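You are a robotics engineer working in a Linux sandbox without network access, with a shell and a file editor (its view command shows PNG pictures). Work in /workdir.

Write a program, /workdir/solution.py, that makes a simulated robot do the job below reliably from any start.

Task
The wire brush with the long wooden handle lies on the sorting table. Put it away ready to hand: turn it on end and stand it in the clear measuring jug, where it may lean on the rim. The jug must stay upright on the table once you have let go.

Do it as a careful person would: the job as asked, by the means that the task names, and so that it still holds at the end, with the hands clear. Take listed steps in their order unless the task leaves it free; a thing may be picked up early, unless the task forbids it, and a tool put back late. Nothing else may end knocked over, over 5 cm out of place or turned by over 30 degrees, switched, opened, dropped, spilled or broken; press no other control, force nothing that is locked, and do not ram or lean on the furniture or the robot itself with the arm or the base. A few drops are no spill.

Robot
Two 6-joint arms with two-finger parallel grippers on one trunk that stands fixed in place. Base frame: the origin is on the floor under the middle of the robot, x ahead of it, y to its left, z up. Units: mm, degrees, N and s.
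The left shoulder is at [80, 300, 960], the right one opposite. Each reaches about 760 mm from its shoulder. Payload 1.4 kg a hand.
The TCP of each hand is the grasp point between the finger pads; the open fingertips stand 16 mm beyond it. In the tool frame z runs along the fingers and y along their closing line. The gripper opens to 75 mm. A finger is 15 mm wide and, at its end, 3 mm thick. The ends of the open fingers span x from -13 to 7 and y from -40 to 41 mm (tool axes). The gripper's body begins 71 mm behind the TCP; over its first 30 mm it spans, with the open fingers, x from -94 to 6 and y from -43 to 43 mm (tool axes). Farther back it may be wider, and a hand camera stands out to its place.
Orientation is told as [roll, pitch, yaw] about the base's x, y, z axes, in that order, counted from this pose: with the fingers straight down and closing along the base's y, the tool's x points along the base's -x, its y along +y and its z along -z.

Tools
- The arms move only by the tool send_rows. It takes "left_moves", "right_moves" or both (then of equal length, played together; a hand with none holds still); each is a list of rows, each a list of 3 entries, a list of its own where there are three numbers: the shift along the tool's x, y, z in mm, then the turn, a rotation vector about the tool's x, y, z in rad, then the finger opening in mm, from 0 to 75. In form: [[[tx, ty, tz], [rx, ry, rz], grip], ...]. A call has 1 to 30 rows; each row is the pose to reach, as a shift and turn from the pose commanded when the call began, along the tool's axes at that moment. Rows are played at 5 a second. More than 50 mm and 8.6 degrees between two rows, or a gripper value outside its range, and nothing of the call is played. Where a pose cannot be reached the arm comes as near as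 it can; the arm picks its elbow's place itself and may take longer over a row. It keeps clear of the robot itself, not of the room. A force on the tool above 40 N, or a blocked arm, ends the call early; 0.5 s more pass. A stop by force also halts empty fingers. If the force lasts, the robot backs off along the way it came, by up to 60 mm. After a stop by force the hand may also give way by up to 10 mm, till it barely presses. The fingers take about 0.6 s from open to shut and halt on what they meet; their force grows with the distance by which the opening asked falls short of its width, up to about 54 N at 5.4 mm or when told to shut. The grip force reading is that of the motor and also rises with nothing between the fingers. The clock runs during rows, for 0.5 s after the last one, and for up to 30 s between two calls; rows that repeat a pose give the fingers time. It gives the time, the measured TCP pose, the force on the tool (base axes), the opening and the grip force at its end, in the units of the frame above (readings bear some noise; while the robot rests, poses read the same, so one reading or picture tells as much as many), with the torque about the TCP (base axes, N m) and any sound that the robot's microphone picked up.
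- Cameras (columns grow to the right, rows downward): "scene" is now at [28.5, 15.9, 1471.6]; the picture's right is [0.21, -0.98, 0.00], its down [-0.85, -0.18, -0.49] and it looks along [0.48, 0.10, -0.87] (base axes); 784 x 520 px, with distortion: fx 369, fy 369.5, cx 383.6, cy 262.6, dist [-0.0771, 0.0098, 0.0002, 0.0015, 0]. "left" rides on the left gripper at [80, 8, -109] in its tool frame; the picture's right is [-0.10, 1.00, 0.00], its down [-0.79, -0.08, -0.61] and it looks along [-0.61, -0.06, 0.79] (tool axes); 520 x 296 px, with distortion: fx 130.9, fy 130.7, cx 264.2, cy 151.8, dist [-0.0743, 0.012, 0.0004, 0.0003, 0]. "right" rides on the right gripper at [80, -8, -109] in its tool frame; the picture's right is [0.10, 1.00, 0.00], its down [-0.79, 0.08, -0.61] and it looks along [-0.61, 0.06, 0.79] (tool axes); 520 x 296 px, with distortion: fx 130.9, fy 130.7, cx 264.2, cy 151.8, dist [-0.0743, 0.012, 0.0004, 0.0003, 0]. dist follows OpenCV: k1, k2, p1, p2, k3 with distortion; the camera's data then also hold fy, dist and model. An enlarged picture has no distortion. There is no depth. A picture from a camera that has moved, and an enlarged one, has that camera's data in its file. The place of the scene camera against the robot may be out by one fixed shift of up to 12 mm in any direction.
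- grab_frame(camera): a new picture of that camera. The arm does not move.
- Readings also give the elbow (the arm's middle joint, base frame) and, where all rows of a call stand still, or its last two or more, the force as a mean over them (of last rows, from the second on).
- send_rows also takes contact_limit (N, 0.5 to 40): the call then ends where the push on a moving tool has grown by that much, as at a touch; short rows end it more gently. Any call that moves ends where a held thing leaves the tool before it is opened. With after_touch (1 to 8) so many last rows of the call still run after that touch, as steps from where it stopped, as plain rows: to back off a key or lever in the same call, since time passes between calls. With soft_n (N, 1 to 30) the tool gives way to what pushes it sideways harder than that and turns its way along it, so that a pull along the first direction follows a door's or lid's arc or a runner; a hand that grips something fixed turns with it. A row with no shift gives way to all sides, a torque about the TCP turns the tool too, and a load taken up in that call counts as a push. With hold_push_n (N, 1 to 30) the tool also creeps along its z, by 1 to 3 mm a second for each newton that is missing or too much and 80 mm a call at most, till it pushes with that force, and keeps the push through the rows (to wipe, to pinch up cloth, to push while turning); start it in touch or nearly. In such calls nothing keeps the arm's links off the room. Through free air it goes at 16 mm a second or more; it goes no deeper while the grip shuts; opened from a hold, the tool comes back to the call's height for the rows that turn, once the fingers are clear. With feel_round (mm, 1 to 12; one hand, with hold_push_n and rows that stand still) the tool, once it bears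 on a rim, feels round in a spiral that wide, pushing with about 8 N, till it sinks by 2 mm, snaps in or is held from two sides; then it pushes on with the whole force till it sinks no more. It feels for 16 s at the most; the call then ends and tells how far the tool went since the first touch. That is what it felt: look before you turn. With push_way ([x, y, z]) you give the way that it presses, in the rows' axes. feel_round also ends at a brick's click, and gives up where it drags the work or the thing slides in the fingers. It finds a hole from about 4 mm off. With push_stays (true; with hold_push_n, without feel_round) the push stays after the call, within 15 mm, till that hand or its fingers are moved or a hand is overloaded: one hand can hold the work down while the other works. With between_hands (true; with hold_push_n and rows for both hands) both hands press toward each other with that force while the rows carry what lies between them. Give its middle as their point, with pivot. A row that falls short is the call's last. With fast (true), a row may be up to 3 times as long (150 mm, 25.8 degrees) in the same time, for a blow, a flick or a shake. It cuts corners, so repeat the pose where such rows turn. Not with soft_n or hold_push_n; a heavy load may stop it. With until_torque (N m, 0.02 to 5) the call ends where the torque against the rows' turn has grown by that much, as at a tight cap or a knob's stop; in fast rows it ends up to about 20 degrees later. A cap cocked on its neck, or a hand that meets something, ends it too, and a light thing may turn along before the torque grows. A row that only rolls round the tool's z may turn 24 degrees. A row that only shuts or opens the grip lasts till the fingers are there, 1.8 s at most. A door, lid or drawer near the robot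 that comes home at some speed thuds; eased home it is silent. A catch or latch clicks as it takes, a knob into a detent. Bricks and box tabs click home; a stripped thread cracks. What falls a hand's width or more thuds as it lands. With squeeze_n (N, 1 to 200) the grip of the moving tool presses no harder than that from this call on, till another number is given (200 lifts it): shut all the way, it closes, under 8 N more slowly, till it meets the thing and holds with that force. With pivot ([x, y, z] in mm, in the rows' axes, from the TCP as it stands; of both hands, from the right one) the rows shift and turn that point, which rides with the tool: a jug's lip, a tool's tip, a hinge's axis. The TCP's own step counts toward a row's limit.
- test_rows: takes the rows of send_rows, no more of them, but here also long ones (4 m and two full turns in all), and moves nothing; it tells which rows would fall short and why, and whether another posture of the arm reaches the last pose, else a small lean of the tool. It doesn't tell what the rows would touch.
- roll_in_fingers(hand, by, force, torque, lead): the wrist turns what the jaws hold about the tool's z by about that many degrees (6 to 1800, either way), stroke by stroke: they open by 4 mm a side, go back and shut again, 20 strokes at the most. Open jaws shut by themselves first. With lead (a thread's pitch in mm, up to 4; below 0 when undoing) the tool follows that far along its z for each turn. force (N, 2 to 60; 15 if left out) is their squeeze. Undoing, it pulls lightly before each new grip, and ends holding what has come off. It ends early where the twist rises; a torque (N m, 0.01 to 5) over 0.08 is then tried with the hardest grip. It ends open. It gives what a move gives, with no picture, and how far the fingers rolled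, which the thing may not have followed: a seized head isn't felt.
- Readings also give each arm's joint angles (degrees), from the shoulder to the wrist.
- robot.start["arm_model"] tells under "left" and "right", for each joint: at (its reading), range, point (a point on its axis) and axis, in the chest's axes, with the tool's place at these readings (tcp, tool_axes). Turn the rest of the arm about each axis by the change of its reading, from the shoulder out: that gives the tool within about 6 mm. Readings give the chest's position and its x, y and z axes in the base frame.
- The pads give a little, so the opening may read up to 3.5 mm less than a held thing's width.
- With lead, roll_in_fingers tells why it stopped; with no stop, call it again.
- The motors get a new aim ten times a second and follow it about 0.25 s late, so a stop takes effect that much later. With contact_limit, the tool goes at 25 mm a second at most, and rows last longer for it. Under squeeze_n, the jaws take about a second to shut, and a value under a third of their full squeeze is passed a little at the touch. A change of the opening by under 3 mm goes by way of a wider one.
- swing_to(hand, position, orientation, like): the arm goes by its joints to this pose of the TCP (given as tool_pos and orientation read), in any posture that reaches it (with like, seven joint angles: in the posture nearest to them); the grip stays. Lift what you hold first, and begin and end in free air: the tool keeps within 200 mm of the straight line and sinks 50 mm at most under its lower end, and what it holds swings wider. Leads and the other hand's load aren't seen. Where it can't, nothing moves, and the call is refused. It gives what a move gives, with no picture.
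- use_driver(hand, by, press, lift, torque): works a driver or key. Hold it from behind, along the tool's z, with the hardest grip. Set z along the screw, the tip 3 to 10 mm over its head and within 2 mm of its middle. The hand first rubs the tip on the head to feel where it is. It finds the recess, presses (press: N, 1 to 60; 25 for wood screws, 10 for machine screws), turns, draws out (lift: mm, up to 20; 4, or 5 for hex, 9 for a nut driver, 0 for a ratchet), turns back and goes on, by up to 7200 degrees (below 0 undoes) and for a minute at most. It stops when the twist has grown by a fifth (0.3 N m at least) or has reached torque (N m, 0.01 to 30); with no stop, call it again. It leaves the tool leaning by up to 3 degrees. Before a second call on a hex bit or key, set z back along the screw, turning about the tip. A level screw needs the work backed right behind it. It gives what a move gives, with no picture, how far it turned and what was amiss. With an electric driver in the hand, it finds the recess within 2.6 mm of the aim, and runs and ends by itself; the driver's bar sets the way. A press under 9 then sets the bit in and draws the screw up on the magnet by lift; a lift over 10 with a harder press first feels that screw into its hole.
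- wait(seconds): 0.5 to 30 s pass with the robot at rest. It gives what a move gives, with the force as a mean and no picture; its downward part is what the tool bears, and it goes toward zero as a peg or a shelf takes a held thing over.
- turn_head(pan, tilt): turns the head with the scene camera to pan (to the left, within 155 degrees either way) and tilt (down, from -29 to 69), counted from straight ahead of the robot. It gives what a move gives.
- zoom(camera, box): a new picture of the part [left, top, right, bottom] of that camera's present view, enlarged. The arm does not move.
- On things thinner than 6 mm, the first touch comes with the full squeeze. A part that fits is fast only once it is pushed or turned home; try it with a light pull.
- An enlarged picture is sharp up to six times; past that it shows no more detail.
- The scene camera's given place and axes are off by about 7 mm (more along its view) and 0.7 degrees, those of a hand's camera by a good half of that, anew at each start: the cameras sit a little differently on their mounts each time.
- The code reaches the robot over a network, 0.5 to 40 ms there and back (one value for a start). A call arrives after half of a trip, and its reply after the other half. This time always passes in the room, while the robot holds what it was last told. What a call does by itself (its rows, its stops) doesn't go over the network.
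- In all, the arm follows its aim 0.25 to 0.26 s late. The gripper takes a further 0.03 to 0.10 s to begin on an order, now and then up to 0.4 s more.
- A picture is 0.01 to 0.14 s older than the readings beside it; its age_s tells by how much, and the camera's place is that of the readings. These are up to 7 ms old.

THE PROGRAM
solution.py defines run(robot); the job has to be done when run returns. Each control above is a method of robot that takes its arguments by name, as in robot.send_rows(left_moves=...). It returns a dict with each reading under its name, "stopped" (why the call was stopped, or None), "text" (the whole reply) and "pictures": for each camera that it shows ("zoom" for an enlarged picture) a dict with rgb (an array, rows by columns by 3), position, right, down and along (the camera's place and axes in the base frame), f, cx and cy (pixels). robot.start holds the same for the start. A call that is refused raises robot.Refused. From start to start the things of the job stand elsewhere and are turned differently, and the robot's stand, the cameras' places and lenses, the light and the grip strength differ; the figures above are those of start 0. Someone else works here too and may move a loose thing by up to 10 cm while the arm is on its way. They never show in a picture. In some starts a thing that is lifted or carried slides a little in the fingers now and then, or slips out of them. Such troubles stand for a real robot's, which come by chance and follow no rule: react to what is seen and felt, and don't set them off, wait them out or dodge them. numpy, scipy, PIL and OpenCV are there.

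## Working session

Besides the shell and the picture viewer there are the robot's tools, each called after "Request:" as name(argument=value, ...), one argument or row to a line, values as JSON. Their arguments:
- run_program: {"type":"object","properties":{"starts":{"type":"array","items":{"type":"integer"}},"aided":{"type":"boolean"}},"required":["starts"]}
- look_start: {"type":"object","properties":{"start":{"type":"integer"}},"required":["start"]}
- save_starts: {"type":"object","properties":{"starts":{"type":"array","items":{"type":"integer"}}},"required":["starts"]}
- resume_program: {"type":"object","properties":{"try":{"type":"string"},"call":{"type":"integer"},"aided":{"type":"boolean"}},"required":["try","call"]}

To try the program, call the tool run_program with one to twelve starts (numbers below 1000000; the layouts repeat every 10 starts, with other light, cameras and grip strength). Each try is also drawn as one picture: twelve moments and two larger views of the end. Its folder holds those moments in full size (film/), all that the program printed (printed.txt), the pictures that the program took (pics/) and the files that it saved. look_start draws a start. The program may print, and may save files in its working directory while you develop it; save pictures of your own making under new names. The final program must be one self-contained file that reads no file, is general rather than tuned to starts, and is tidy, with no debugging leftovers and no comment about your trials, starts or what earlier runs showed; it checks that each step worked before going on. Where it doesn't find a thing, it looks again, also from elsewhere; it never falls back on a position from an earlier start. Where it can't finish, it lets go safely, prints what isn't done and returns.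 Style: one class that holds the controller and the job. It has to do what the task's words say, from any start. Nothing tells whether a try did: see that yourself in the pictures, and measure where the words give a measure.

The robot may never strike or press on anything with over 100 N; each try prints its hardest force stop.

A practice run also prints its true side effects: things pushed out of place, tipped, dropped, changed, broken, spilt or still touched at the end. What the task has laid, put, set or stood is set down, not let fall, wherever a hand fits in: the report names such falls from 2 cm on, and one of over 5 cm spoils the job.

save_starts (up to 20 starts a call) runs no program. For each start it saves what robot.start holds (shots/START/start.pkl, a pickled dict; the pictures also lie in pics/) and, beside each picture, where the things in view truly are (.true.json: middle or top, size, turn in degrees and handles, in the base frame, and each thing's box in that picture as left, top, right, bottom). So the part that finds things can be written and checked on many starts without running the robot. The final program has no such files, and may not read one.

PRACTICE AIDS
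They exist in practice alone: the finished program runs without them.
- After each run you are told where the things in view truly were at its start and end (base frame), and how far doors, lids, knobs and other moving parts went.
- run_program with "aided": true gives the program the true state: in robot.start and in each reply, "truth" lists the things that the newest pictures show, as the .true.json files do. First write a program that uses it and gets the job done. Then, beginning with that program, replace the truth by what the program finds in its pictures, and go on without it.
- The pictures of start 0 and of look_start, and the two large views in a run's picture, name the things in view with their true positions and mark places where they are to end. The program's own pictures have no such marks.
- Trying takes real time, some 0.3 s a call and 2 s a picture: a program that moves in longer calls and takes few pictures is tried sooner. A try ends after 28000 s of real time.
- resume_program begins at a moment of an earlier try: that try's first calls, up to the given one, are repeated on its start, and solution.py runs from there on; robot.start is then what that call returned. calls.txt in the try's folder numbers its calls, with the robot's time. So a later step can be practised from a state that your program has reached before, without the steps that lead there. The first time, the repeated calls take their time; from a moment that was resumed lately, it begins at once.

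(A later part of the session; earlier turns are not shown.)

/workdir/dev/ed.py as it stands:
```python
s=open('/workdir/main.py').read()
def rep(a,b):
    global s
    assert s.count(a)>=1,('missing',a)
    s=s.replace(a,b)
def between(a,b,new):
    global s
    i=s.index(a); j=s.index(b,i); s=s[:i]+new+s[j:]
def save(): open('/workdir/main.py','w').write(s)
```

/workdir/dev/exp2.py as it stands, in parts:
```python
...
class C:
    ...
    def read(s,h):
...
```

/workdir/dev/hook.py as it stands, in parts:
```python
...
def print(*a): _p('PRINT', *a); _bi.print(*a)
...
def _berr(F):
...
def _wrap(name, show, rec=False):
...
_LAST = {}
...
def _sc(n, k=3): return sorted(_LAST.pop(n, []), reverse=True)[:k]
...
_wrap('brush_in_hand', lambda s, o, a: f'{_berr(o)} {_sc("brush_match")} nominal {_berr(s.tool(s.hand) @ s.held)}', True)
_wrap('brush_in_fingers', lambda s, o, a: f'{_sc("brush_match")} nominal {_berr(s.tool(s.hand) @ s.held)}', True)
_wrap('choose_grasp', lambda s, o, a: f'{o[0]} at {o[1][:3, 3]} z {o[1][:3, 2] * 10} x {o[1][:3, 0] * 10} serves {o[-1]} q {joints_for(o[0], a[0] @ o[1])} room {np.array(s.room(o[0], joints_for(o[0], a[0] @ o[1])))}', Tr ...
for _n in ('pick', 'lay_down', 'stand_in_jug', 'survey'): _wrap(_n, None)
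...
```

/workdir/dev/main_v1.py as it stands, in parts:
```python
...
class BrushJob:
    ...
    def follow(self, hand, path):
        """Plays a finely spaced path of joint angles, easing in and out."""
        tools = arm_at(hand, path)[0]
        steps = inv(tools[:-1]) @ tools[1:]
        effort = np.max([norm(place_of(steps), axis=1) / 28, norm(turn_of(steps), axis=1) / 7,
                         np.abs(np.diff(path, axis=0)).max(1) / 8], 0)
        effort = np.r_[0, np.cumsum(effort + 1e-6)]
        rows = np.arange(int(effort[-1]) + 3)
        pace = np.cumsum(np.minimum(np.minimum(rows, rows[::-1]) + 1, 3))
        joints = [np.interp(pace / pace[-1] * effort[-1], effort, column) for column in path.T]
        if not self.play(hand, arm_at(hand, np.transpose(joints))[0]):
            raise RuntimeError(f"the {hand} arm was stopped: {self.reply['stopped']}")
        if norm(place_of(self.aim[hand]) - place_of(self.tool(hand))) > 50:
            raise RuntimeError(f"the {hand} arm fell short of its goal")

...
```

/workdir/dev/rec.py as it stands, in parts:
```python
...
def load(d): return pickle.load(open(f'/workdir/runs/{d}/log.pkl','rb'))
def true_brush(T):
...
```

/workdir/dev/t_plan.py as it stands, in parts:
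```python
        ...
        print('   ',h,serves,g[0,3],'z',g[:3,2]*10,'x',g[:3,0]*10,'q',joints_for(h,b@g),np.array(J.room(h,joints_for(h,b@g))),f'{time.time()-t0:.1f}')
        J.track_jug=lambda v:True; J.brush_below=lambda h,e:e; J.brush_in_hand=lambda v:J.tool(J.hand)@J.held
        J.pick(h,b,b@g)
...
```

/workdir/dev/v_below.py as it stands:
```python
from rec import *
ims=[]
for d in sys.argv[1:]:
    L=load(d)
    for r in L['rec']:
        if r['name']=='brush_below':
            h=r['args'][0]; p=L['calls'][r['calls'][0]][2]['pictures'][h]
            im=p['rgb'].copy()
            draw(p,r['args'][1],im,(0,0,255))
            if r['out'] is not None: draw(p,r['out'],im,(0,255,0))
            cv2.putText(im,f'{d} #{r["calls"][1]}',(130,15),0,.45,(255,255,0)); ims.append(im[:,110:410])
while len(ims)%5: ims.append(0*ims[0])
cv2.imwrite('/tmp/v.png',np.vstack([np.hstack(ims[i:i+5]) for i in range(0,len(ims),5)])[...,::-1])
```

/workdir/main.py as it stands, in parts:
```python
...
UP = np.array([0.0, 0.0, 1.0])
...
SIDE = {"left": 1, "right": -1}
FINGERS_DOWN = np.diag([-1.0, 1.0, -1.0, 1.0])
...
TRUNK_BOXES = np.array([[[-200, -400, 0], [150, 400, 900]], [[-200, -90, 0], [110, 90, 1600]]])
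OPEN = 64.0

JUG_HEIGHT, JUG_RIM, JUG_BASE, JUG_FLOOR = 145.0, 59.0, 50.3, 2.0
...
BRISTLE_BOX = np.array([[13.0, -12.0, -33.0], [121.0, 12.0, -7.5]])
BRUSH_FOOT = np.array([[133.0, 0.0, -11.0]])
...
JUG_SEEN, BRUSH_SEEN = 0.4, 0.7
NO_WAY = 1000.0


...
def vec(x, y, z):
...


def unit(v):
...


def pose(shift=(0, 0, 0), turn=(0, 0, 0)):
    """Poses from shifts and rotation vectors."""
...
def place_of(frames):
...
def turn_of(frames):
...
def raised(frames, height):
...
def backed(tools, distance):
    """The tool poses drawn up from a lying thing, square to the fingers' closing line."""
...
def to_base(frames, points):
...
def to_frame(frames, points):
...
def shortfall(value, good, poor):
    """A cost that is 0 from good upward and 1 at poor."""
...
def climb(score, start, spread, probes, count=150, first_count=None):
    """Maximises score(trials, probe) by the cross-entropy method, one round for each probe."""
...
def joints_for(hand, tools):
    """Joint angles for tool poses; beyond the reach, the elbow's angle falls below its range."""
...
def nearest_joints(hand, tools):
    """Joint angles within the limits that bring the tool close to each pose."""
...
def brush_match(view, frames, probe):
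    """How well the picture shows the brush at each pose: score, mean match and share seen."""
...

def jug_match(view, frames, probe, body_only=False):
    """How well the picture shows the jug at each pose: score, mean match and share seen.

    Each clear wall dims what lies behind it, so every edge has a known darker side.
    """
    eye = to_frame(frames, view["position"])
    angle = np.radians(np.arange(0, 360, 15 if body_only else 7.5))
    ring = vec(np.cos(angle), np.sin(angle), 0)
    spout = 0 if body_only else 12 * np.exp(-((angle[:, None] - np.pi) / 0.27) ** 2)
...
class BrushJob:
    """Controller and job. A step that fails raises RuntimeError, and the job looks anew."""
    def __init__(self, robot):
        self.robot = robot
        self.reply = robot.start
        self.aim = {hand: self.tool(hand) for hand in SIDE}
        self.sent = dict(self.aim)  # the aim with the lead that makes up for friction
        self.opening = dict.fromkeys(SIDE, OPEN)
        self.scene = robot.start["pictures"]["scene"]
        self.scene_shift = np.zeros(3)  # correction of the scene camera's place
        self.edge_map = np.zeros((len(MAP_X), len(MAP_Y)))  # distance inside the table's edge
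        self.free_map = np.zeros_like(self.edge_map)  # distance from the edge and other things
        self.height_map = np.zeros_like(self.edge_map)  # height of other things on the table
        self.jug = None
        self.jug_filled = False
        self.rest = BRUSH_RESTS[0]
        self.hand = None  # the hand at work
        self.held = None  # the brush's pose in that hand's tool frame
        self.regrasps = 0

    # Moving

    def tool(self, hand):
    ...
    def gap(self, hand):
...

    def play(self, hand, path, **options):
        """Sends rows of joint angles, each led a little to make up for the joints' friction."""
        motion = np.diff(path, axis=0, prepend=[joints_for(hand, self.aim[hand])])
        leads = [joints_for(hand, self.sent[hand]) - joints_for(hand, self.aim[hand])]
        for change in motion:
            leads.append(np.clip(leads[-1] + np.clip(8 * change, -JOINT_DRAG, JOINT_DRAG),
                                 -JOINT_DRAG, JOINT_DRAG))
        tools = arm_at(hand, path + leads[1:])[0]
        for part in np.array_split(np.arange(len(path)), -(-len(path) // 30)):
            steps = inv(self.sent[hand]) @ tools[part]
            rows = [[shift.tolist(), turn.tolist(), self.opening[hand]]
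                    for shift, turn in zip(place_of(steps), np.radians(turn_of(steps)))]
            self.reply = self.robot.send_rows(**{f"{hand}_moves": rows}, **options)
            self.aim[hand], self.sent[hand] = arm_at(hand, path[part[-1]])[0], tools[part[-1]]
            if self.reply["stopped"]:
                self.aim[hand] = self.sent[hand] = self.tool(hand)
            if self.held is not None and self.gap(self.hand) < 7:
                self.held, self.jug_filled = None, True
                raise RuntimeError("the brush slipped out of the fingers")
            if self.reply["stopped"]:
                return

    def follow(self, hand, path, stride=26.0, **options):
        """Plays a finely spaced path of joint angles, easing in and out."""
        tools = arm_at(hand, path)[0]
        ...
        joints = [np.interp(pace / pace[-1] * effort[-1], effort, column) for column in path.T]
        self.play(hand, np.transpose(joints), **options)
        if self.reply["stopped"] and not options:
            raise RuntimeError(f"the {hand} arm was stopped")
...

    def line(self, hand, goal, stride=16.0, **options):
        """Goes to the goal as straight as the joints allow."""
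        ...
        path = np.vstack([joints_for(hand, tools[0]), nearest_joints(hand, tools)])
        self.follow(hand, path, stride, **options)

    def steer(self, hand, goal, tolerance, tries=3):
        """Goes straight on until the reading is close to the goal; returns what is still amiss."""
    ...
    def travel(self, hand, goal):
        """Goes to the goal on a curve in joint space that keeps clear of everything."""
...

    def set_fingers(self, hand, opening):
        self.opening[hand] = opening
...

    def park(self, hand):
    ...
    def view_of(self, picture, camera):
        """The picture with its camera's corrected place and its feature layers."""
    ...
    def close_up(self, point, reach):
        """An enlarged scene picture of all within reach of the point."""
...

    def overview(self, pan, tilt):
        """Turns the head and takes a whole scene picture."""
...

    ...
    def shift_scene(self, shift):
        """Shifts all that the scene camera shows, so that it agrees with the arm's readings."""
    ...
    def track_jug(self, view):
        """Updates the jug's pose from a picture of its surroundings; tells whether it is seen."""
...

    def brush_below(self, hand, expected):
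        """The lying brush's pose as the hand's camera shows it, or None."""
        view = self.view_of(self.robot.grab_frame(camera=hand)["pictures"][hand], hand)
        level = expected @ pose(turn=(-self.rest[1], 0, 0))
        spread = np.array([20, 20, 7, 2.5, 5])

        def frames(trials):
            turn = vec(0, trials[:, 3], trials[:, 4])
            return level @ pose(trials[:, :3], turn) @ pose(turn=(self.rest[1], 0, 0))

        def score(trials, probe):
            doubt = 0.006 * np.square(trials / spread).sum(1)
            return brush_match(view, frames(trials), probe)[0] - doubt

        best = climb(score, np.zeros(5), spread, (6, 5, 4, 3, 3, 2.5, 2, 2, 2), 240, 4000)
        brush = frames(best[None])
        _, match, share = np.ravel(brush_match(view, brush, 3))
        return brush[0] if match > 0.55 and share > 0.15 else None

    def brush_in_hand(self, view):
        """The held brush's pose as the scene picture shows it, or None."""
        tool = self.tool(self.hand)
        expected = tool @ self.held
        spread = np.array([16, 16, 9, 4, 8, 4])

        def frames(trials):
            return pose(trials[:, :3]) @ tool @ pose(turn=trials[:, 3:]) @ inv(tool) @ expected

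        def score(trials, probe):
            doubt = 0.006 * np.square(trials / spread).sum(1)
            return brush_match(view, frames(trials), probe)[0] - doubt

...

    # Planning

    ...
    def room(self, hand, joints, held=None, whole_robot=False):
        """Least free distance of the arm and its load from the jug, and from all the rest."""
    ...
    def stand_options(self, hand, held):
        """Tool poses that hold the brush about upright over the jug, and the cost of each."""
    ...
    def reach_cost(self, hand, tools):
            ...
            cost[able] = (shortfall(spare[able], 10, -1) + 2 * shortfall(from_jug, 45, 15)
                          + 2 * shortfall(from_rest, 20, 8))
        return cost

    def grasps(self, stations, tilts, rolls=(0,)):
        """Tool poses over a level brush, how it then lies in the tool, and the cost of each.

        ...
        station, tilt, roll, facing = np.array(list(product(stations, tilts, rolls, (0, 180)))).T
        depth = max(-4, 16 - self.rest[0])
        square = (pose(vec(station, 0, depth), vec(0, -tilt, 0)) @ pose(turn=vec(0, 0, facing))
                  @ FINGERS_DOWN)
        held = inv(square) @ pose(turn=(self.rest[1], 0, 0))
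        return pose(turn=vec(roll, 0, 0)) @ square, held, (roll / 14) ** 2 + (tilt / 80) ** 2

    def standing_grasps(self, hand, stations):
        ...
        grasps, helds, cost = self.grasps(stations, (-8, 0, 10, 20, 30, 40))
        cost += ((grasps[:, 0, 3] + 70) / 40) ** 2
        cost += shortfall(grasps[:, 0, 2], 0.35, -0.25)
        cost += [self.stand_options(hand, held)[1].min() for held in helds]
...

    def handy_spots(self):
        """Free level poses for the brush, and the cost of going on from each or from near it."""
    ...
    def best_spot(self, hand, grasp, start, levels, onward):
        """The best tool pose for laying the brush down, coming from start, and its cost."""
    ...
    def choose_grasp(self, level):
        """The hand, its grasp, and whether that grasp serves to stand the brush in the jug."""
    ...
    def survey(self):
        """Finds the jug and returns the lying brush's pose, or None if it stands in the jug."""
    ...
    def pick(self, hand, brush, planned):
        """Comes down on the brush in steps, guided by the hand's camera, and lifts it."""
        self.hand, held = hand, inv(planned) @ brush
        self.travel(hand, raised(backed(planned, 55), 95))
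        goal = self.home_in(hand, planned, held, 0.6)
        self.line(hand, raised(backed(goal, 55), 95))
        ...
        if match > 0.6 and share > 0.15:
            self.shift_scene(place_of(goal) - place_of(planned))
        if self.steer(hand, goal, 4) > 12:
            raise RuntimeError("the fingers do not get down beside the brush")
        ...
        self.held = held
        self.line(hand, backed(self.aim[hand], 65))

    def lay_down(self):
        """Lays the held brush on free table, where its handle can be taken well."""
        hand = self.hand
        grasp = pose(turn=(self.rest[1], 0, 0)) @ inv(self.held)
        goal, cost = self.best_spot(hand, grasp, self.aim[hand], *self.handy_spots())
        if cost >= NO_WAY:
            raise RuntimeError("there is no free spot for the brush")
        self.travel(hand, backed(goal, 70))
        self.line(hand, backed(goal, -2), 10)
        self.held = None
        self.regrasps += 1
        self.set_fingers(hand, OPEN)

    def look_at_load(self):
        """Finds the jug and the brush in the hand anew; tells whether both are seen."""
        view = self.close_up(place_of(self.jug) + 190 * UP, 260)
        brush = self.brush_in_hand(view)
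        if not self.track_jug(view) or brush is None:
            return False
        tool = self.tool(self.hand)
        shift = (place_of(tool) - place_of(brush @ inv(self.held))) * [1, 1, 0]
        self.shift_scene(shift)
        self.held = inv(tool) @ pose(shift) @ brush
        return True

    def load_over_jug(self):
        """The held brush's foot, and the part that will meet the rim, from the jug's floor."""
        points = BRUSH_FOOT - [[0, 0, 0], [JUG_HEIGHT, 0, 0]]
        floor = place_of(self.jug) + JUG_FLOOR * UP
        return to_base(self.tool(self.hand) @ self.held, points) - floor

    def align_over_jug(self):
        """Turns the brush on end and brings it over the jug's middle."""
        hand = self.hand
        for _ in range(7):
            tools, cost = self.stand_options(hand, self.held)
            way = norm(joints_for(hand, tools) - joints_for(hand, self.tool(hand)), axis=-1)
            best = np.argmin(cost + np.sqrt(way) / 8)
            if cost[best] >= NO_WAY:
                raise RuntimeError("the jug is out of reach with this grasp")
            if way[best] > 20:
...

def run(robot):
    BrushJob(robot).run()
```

View /tmp/v.png

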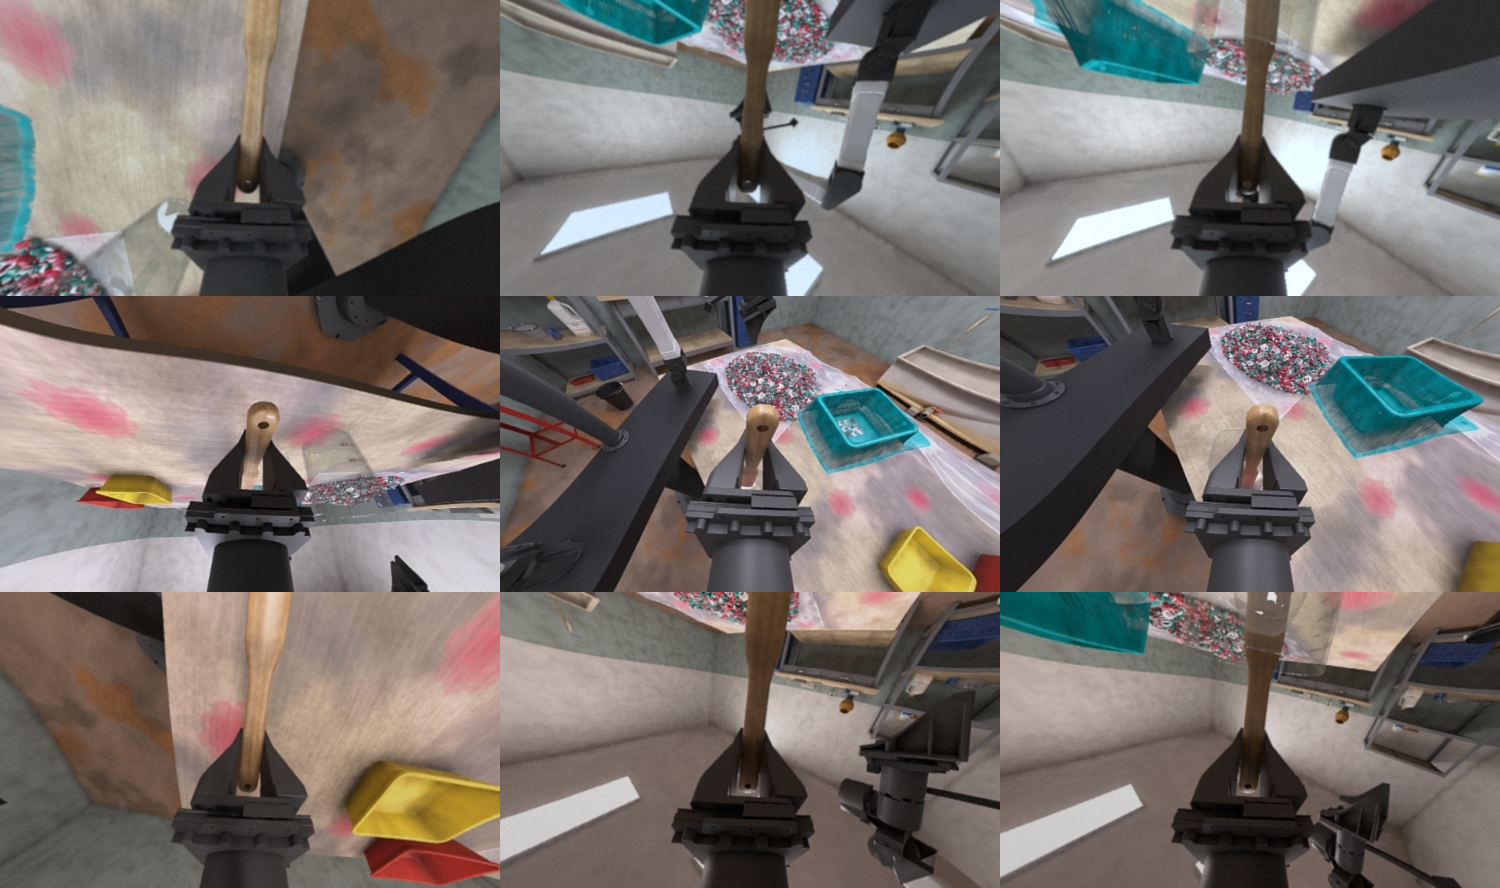

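```bash
cd /workdir/dev && cat > inhand.py <<'E'
from rec import *
import glob
for d in sorted(sum([glob.glob('/workdir/runs/'+a+'*') for a in sys.argv[1:]],[])):
    d=d.split('/')[-1]; L=load(d)
    class R: start=L['start']
    J=BrushJob(R); out=[]
    for n,k,o,T in L['calls']:
        if n!='send_rows': continue
        h='left' if 'left_moves' in k else 'right'; J.reply=o
        if k[h+'_moves'][-1][2]>0:
            if out: print(d[2:],h[0],' | '.join(out[:7])); out=[]
            continue
        if J.gap(h)<7: out.append('LOST'); continue
        c,hd,b=true_brush(T); c,hd=to_frame(J.tool(h),np.array([c,hd]))
        v=unit(c-hd); out.append(f'g{J.gap(h):.1f} {c[0]:.0f},{c[1]:.0f},{c[2]:.0f} a{np.degrees(np.arctan2(v[2],abs(v[0])))-9.7:.0f}')
E
python inhand.py 005 006 007
```

```text
5_start20 r g29.2 39,1,-20 a40 | LOST | LOST | LOST
5_start20 r g29.5 39,1,-20 a40 | g29.5 40,2,-19 a40 | LOST
5_start21 r g20.2 -63,1,47 a30 | g20.2 -62,1,48 a30 | g20.2 -72,1,39 a29 | g20.2 -73,2,39 a29 | g20.2 -73,1,38 a29 | g20.2 -73,1,38 a29 | g20.2 -73,1,38 a29
5_start23 r g20.7 55,-3,15 a10 | g20.7 53,-3,17 a10 | g20.7 48,14,28 a14 | g20.7 48,15,27 a13 | g20.7 48,14,27 a13 | g20.7 48,14,25 a13 | g20.7 47,15,25 a14
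5_start24 r g29.6 -58,5,82 a-50 | g29.6 -56,5,84 a-50 | g29.2 -53,1,94 a-55 | g29.2 -51,1,94 a-55 | g29.2 -52,1,93 a-55 | g29.2 -53,2,92 a-55
5_start24 l g20.7 70,-3,21 a10 | g20.7 69,-2,21 a10 | g20.7 76,-0,18 a7 | g20.7 76,1,18 a8 | g20.7 77,-2,19 a8 | g20.7 76,-0,19 a7 | g20.7 75,-1,19 a8
6_start22 r g20.0 -40,7,41 a38 | g20.0 -40,9,42 a38 | g20.0 -31,15,40 a38 | g20.0 -27,16,34 a38 | g20.0 -28,15,31 a38
6_start22 l g20.0 65,1,32 a20 | g20.0 64,1,32 a20 | g20.0 60,0,25 a18 | g20.0 60,0,24 a19 | g20.0 59,-2,25 a19 | g20.0 60,-4,25 a19 | g20.0 60,-1,24 a19
6_start25 r g20.7 -78,0,36 a20 | g20.7 -78,1,38 a20 | g20.7 -86,2,35 a17 | g20.7 -86,2,35 a18 | g20.7 -85,2,35 a18 | g20.7 -84,1,34 a18 | g20.5 -83,1,33 a18
6_start26 r g29.3 -33,-4,12 a-10 | g29.3 -33,-5,13 a-10 | g29.3 -34,-1,11 a-8 | g29.3 -34,-1,11 a-9
6_start26 r g20.4 66,2,8 a-0 | LOST
6_start26 r g20.9 74,3,-1 a-18 | g20.9 74,3,-0 a-18 | g20.6 75,-0,-4 a-16 | g20.4 72,3,-5 a-16 | g20.4 72,3,-5 a-17 | g20.4 68,6,-3 a-15 | g20.4 68,7,-3 a-15
6_start28 r g20.5 67,-6,6 a0 | g20.1 67,-6,8 a0 | g20.1 71,-13,8 a-1 | g20.1 80,-12,4 a-1 | g20.1 81,-12,4 a-1 | g20.1 81,-11,4 a-1 | g20.1 80,-11,4 a-1
6_start29 l g29.2 -14,5,22 a-41 | LOST
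6_start30 r g18.4 -22,-8,28 a40 | g18.0 -19,-7,30 a42 | g17.7 -10,-9,32 a49 | g17.7 -15,-18,28 a49 | g17.7 -16,-18,27 a48
6_start30 l g21.4 70,8,51 a29 | LOST
6_start30 l g21.4 70,6,53 a30 | g21.4 70,5,52 a29 | g21.1 59,6,65 a37 | g21.1 61,7,66 a37 | g21.1 60,7,65 a37 | g21.1 51,7,60 a38 | g21.1 56,8,55 a34
6_start30 l g20.4 58,6,30 a21 | g20.4 56,5,34 a23 | g20.4 60,3,39 a25 | g20.1 58,5,39 a25 | g20.1 58,6,39 a25 | g20.1 57,6,39 a25 | g20.1 57,3,40 a25
7_start20 r g18.0 -23,-5,27 a40 | g18.0 -22,-5,28 a40 | g18.0 -20,-3,32 a41 | g18.0 -17,-13,29 a45 | g18.0 -19,-15,28 a44
7_start20 l g21.2 72,8,35 a20 | g21.2 71,7,36 a19 | g20.9 62,6,53 a30 | g20.9 60,6,53 a30 | g20.5 54,7,51 a30 | g20.5 54,5,50 a30
7_start22 r g20.7 61,-7,59 a40 | g20.6 59,-7,60 a40 | g20.6 60,-17,62 a38 | g20.6 72,-11,64 a38 | g20.6 71,-13,64 a38 | g20.6 71,-13,63 a38 | g20.6 71,-14,63 a38
7_start27 l g29.1 -45,9,73 a-50 | g29.1 -44,8,74 a-50 | g30.1 -8,-3,98 a-43 | LOST
7_start27 l g13.4 87,-3,16 a0 | g13.4 86,-4,18 a0 | g13.4 100,-5,19 a2 | g13.4 98,-8,23 a4 | g13.4 99,-8,20 a3 | g13.4 97,-6,17 a2
7_start29 l g29.4 -19,8,23 a-40 | g29.4 -19,4,26 a-40 | g29.1 -19,1,22 a-43 | g29.1 -21,1,21 a-43
7_start29 l g20.8 74,7,36 a20 | g20.8 73,7,36 a19 | g20.8 77,5,42 a21 | g20.8 76,3,43 a21 | g20.8 76,5,42 a21 | g20.8 75,5,42 a22
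7_start34 r g29.4 -54,-0,78 a-50 | g29.4 -52,1,79 a-50 | g29.4 -53,1,88 a-51 | g29.4 -54,2,87 a-51
7_start34 l g20.2 59,-1,44 a30 | g20.2 58,-0,44 a30 | g20.2 66,2,41 a28 | g20.2 65,0,40 a28 | g20.2 65,1,40 a27 | g20.2 64,2,41 a28
7_start35 r g20.2 -45,-4,51 a40 | g20.1 -44,-4,53 a40 | g20.1 -53,0,50 a38 | g20.1 -52,-1,50 a38 | g20.1 -53,-1,48 a38 | g20.1 -52,-1,48 a38
7_start37 l g29.3 -50,7,76 a-50 | g29.3 -49,5,77 a-50 | g29.3 -74,-2,71 a-45 | g29.2 -72,-1,72 a-47
7_start37 l g21.0 82,3,24 a10 | g20.9 80,2,27 a12 | g21.1 90,2,51 a19 | g21.1 92,2,55 a18 | g21.1 93,3,56 a18 | g21.1 92,4,54 a18 | g21.1 95,3,43 a11
7_start39 l g29.4 -49,6,49 a-41 | g29.4 -48,3,51 a-41 | LOST
```

```bash
cd /workdir
cd dev && python - <<'E'
from ed import *
rep("OPEN = 64.0","OPEN = 72.0\nSAG = 7.0  # how far a hand that is held level hangs below its reading")
rep('''def jug_match(view''','''def fit_brush(view, frames, spread):
    """The best of the poses frames(trials) for trials near zero, or None if it is not seen."""
    def score(trials, probe):
        doubt = 0.008 * np.square(trials / spread).sum(1)
        return brush_match(view, frames(trials), probe)[0] - doubt

    best = climb(score, np.zeros(len(spread)), spread, (6, 5, 4, 3, 3, 2.5, 2, 2, 2, 2), 240, 5000)
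    brush = frames(best[None])
    _, match, share = np.ravel(brush_match(view, brush, 2.5))
    return brush[0] if match > 0.55 and share > 0.1 else None


def jug_match(view''')
between("    def brush_below(self","    # Planning",'''    def brush_below(self, hand, expected):
        """The lying brush's pose as the hand's camera shows it, or None."""
        roll = pose(turn=(self.rest[1], 0, 0))

        def frames(trials):
            turn = vec(0, trials[:, 3], trials[:, 4])
            return expected @ inv(roll) @ pose(trials[:, :3], turn) @ roll

        return fit_brush(self.hand_view(hand), frames, (20, 20, 7, 2.5, 5))

    def brush_in_fingers(self):
        """The held brush's pose as the camera of its hand shows it, or None."""
        tool = self.tool(self.hand)

        def frames(trials):
            slide = pose(vec(trials[:, 4], 0, 0), vec(trials[:, 5], 0, 0))
            return tool @ pose(trials[:, :3], vec(0, trials[:, 3], 0)) @ self.held @ slide

        return fit_brush(self.hand_view(self.hand), frames, (4, 4, 4, 6, 18, 5))

    def brush_in_hand(self, view):
        """The held brush's pose as the scene picture shows it, or None."""
        tool = raised(self.tool(self.hand), -SAG)

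        def frames(trials):
            return pose(trials[:, :3]) @ tool @ pose(turn=trials[:, 3:]) @ self.held

        return fit_brush(view, frames, (14, 14, 9, 4, 7, 4))

''')
rep('''    def overview(self''','''    def hand_view(self, hand):
        return self.view_of(self.robot.grab_frame(camera=hand)["pictures"][hand], hand)

    def overview(self''')
rep('''        self.regrasps = 0
''','''        self.regrasps = 0
        self.failed = []  # tool poses at which taking the brush went wrong
''')
rep('''        depth = max(-4, 16 - self.rest[0])
        square = (pose(vec(station, 0, depth), vec(0, -tilt, 0)) @ pose(turn=vec(0, 0, facing))
                  @ FINGERS_DOWN)
        held = inv(square) @ pose(turn=(self.rest[1], 0, 0))
        return pose(turn=vec(roll, 0, 0)) @ square, held, (roll / 14) ** 2 + (tilt / 80) ** 2
''','''        depth = max(-6, 16 - self.rest[0])
        aside = 13 * np.sin(np.radians(self.rest[1])) * (station > BRISTLE_BOX[0, 0])
        square = (pose(vec(station, aside, depth), vec(0, -tilt, 0))
                  @ pose(turn=vec(0, 0, facing)) @ FINGERS_DOWN)
        held = inv(square) @ pose(turn=(self.rest[1], 0, 0))
        cost = ((roll / 14) ** 2 + (tilt / 80) ** 2 + (aside / 20) ** 2
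                + shortfall(-np.abs(station), -70, -105))
        return pose(turn=vec(roll, 0, 0)) @ square, held, cost
''')
rep('''        cost += ((grasps[:, 0, 3] + 70) / 40) ** 2
''','''        cost += ((grasps[:, 0, 3] + 70) / 50) ** 2
''')
rep('''                          + 2 * shortfall(from_rest, 20, 8))
        return cost
''','''                          + 2 * shortfall(from_rest, 20, 8))
        for failed in self.failed:
            cost += 0.4 * np.exp(-(norm(place_of(tools) - place_of(failed), axis=-1) / 25) ** 2)
        return cost
''')
rep('''        self.hand, held = hand, inv(planned) @ brush
''','''        self.hand, held = hand, inv(planned) @ brush
        self.failed.append(planned)
''')
rep('''            self.shift_scene(place_of(goal) - place_of(planned))
''','''            self.shift_scene(0.6 * (place_of(goal) - place_of(planned)))
        if self.room(hand, nearest_joints(hand, goal))[0] < 0:
            raise RuntimeError("the jug is in the hand's way")
''')
rep('''        self.line(hand, backed(self.aim[hand], 65))
''','''        self.line(hand, backed(self.aim[hand], 65))
        self.failed.clear()
        self.check_grasp()

    def check_grasp(self):
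        """Notes how the brush now lies in the fingers."""
        brush = self.brush_in_fingers()
        if brush is not None:
            self.held = inv(self.tool(self.hand)) @ brush
''')
between("    def lay_down(self","\n\ndef run(robot)",'''    def lay_down(self):
        """Lays the held brush on free table, where its handle can be taken well."""
        hand = self.hand
        grasp = pose(turn=(self.rest[1], 0, 0)) @ inv(self.held)
        goal, cost = self.best_spot(hand, grasp, self.aim[hand], *self.handy_spots())
        if cost >= NO_WAY:
            raise RuntimeError("there is no free spot for the brush")
        self.travel(hand, backed(goal, 70))
        self.line(hand, raised(goal, 15))
        self.touch_down(hand, 30)
        self.held = None
        self.regrasps += 1
        self.set_fingers(hand, OPEN)

    def look_at_load(self):
        """Finds the jug and the held brush in one picture; returns its pose there in the tool."""
        self.check_grasp()
        view = self.close_up(place_of(self.jug) + 190 * UP, 260)
        brush = self.brush_in_hand(view)
        if not self.track_jug(view) or brush is None:
            raise RuntimeError("the brush is not to be seen over the jug")
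        tool = self.tool(self.hand)
        shift = (place_of(tool) - place_of(brush @ inv(self.held))) * [1, 1, 0]
        self.shift_scene(shift)
        return inv(tool) @ pose(shift) @ brush

    def over_floor(self, load):
        """The load's foot, and the part that will meet the rim, counted from the jug's floor."""
        points = BRUSH_FOOT - [[0, 0, 0], [JUG_HEIGHT, 0, 0]]
        floor = place_of(self.jug) + JUG_FLOOR * UP
        return to_base(self.tool(self.hand) @ load, points) - floor

    def align_over_jug(self):
        """Turns the brush on end over the jug's middle; returns its pose in the tool."""
        hand, load = self.hand, self.held
        for _ in range(7):
            tools, cost = self.stand_options(hand, load)
            way = norm(joints_for(hand, tools) - joints_for(hand, self.tool(hand)), axis=-1)
            best = np.argmin(cost + np.sqrt(way) / 8)
            if cost[best] >= NO_WAY:
                raise RuntimeError("the jug is out of reach with this grasp")
            if way[best] > 20:
                self.travel(hand, raised(tools[best], 15))
            else:
                self.steer(hand, tools[best], 15)
            load = self.look_at_load()
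            offsets = self.over_floor(load)[:, :2]
            if norm(offsets, axis=1).max() < 19 and norm(offsets.mean(0)) < 8:
                return load
        raise RuntimeError("the brush does not come to rest over the jug")

    def lower_into_jug(self):
        """Lowers the brush into the jug; if it does not go in, lifts it again and says so."""
        load = self.align_over_jug()
        above = self.aim[self.hand]
        self.line(self.hand, raised(above, 30 - self.over_floor(load)[0, 2]))
        self.track_jug(self.close_up(place_of(self.jug) + 75 * UP, 230))
        foot = self.over_floor(load)[0]
        inside = foot[2] < 70 and norm(foot[:2]) < JUG_BASE
        if not inside:
            self.line(self.hand, above)
        return inside

    def stand_in_jug(self):
        """Sets the brush on the jug's floor, lets go and draws the hand back."""
        hand = self.hand
        if not any(self.lower_into_jug() for _ in range(3)):
            raise RuntimeError("the brush does not go into the jug")
        self.touch_down(hand, 70)
        self.held, self.jug_filled = None, True
        self.set_fingers(hand, OPEN)
        self.line(hand, raised(self.aim[hand], 20) @ pose((0, 0, -40)), 8)
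        self.line(hand, raised(self.aim[hand], 110))

    def clear_hands(self):
        """Lays down what is held and takes both arms out of the way."""
        if self.held is not None:
            self.lay_down()
        for hand in SIDE:
            self.park(hand)

    def attempt(self):
        """Looks at the table and does the next part of the job; tells whether none was left."""
        self.clear_hands()
        brush = self.survey()
        if brush is None:
            return True
        level = brush @ pose(turn=(-self.rest[1], 0, 0))
        hand, grasp, serves = self.choose_grasp(level)
        self.pick(hand, brush, level @ grasp)
        if serves:
            self.stand_in_jug()
        return False

    def run(self):
        for step in [self.attempt] * ATTEMPTS + [self.clear_hands] * 2:
            try:
                if step():
                    print("Done: the brush stands in the upright jug.")
                    return
            except (RuntimeError, self.robot.Refused) as trouble:
                print(f"Setback: {trouble}.")
        print("Not done: the brush was not seen standing in the jug.")
''')
rep('''    def set_fingers(self''','''    def touch_down(self, hand, most):
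        """Sinks in small steps until the hand stops following, and then eases the pressure."""
        lag = self.tool(hand)[2, 3] - self.aim[hand][2, 3]
        for _ in range(0, most, 10):
            self.line(hand, raised(self.aim[hand], -10))
            excess = self.tool(hand)[2, 3] - self.aim[hand][2, 3] - lag
            if excess > 11:
                self.line(hand, raised(self.aim[hand], excess - 11))
                return

    def set_fingers(self''')
rep("def play(self, hand, path, **options):","def play(self, hand, path):")
rep('''**{f"{hand}_moves": rows}, **options)''','''**{f"{hand}_moves": rows})''')
rep("stride=26.0, **options):","stride=26.0):")
rep("np.transpose(joints), **options)","np.transpose(joints))")
rep('''if self.reply["stopped"] and not options:''','''if self.reply["stopped"]:''')
rep("stride=16.0, **options):","stride=16.0):")
rep("self.follow(hand, path, stride, **options)","self.follow(hand, path, stride)")
rep("NO_WAY = 1000.0","NO_WAY = 1000.0\nATTEMPTS = 14")
save()
E
sed -i 's/J.track_jug=lambda v:True;/J.track_jug=lambda v:True; J.brush_in_fingers=lambda:None; J.touch_down=lambda h,m:J.line(h,raised(J.aim[h],-17));/' t_plan.py
python - <<'E'
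s=open('hook.py').read()
s=s.replace("""f'{_sc("brush_match")} nominal {_berr(s.tool(s.hand) @ s.held)}', True)
_wrap('choose""","""f'{None if o is None else (inv(o) @ s.tool(s.hand))[:3, 3]} turn {None if o is None else turn_of(inv(s.tool(s.hand) @ s.held) @ o)} was {inv(s.held)[:3, 3]} {_berr(o)} {_LAST.pop("brush_match")[-1]}', True)
_wrap('choose""")
open('hook.py','w').write(s)
E
cd ..; python -W ignore dev/t_plan.py '[04679]' 2>&1 | tail -30; sh dev/build.sh
```

```text
start20 jugyaw err 1 [489.8 -26.1] [ 706.4 -148.5] -5 (33.0, 0.0) 2.9
    right False -40.0 z [ 6.4  0.  -7.7] x [-7.7  0.  -6.4] q [ 16.8  72.6  49.1  20.3 -13.6  16.8] [21.1 28.8] 0.9
       laid [440. 180. 753.] 45
    left True -70.0 z [ 3.4  0.  -9.4] x [ 9.4 -0.   3.4] q [-42.5  41.3 113.5  24.3  20.   92.7] [45.3 24.5] 0.1
       stand q [-33.2  12.8  81.8  16.  -13.9   5.2] cost 0.00 rows 87
start24 jugyaw err 1 [460.9  80.9] [623.4 -98.7] -139 (33.0, 0.0) 2.8
    right False 70.0 z [-6.4  0.  -7.7] x [ 7.7 -0.  -6.4] q [ 13.3  52.2  90.9   0.4  17.4 -22. ] [115.9  28.8] 0.6
       laid [290. 210. 753.] -75
    left True -70.0 z [ 5.   0.  -8.7] x [ 8.7 -0.   5. ] q [ 27.7  30.5 149.7   7.1 -29.2 -75.4] [140.2  24.6] 0.2
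       stand q [-28.1   0.6  87.7  31.7  -1.6   0.9] cost 0.00 rows 71
start26 jugyaw err -1 [550.2 141.4] [ 567.7 -170.2] -162 (33.0, 0.0) 2.8
    right False 70.0 z [  0.   0. -10.] x [10. -0.  0.] q [14.1 65.3 57.6 57.   0.  -4. ] [193.6  25. ] 0.6
       laid [ 560. -270.  753.] -75
    right True -70.0 z [ 1.7  0.  -9.8] x [ 9.8 -0.   1.7] q [ 19.9  65.1  60.5  55.2 -10.  -85.1] [164.1  24.6] 0.1
       stand q [36.4 40.3 50.2 10.4 23.2 -4.3] cost 0.00 rows 84
start27 jugyaw err 0 [521.4 -89.2] [620.6   4.9] 150 (33.0, 0.0) 2.6
    left False 69.99999999999999 z [-6.4  1.6 -7.5] x [ 7.7  1.3 -6.3] q [-23.6  56.9  82.7   0.7 -13.1  -3. ] [26.2 21.3] 0.9
       laid [410. 270. 753.] 120
    left True -70.0 z [ 3.4  0.  -9.4] x [ 9.4 -0.   3.4] q [-22.   65.9  63.3  66.8  12.1  36.3] [90.2 24.5] 0.1
       stand q [-32.5  34.8  49.4  29.3 -31.3  12.8] cost 0.00 rows 72
start29 jugyaw err 0 [504.5 -81.7] [652.9 -13.5] 150 (33.0, 0.0) 2.5
    left False 39.99999999999999 z [-6.4  1.6 -7.5] x [ 7.7  1.3 -6.3] q [-24.2  73.5  48.5  18.3 -13.   -3.1] [29.3 21.3] 0.9
       laid [350. 210. 753.] 90
    left True -70.0 z [ 3.4  0.  -9.4] x [ 9.4 -0.   3.4] q [-41.7  49.5  97.1  47.   14.8  46.5] [47.9 24.5] 0.1
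       stand q [-36.3  24.7  65.8  20.4 -16.6   6.2] cost 0.00 rows 74
```

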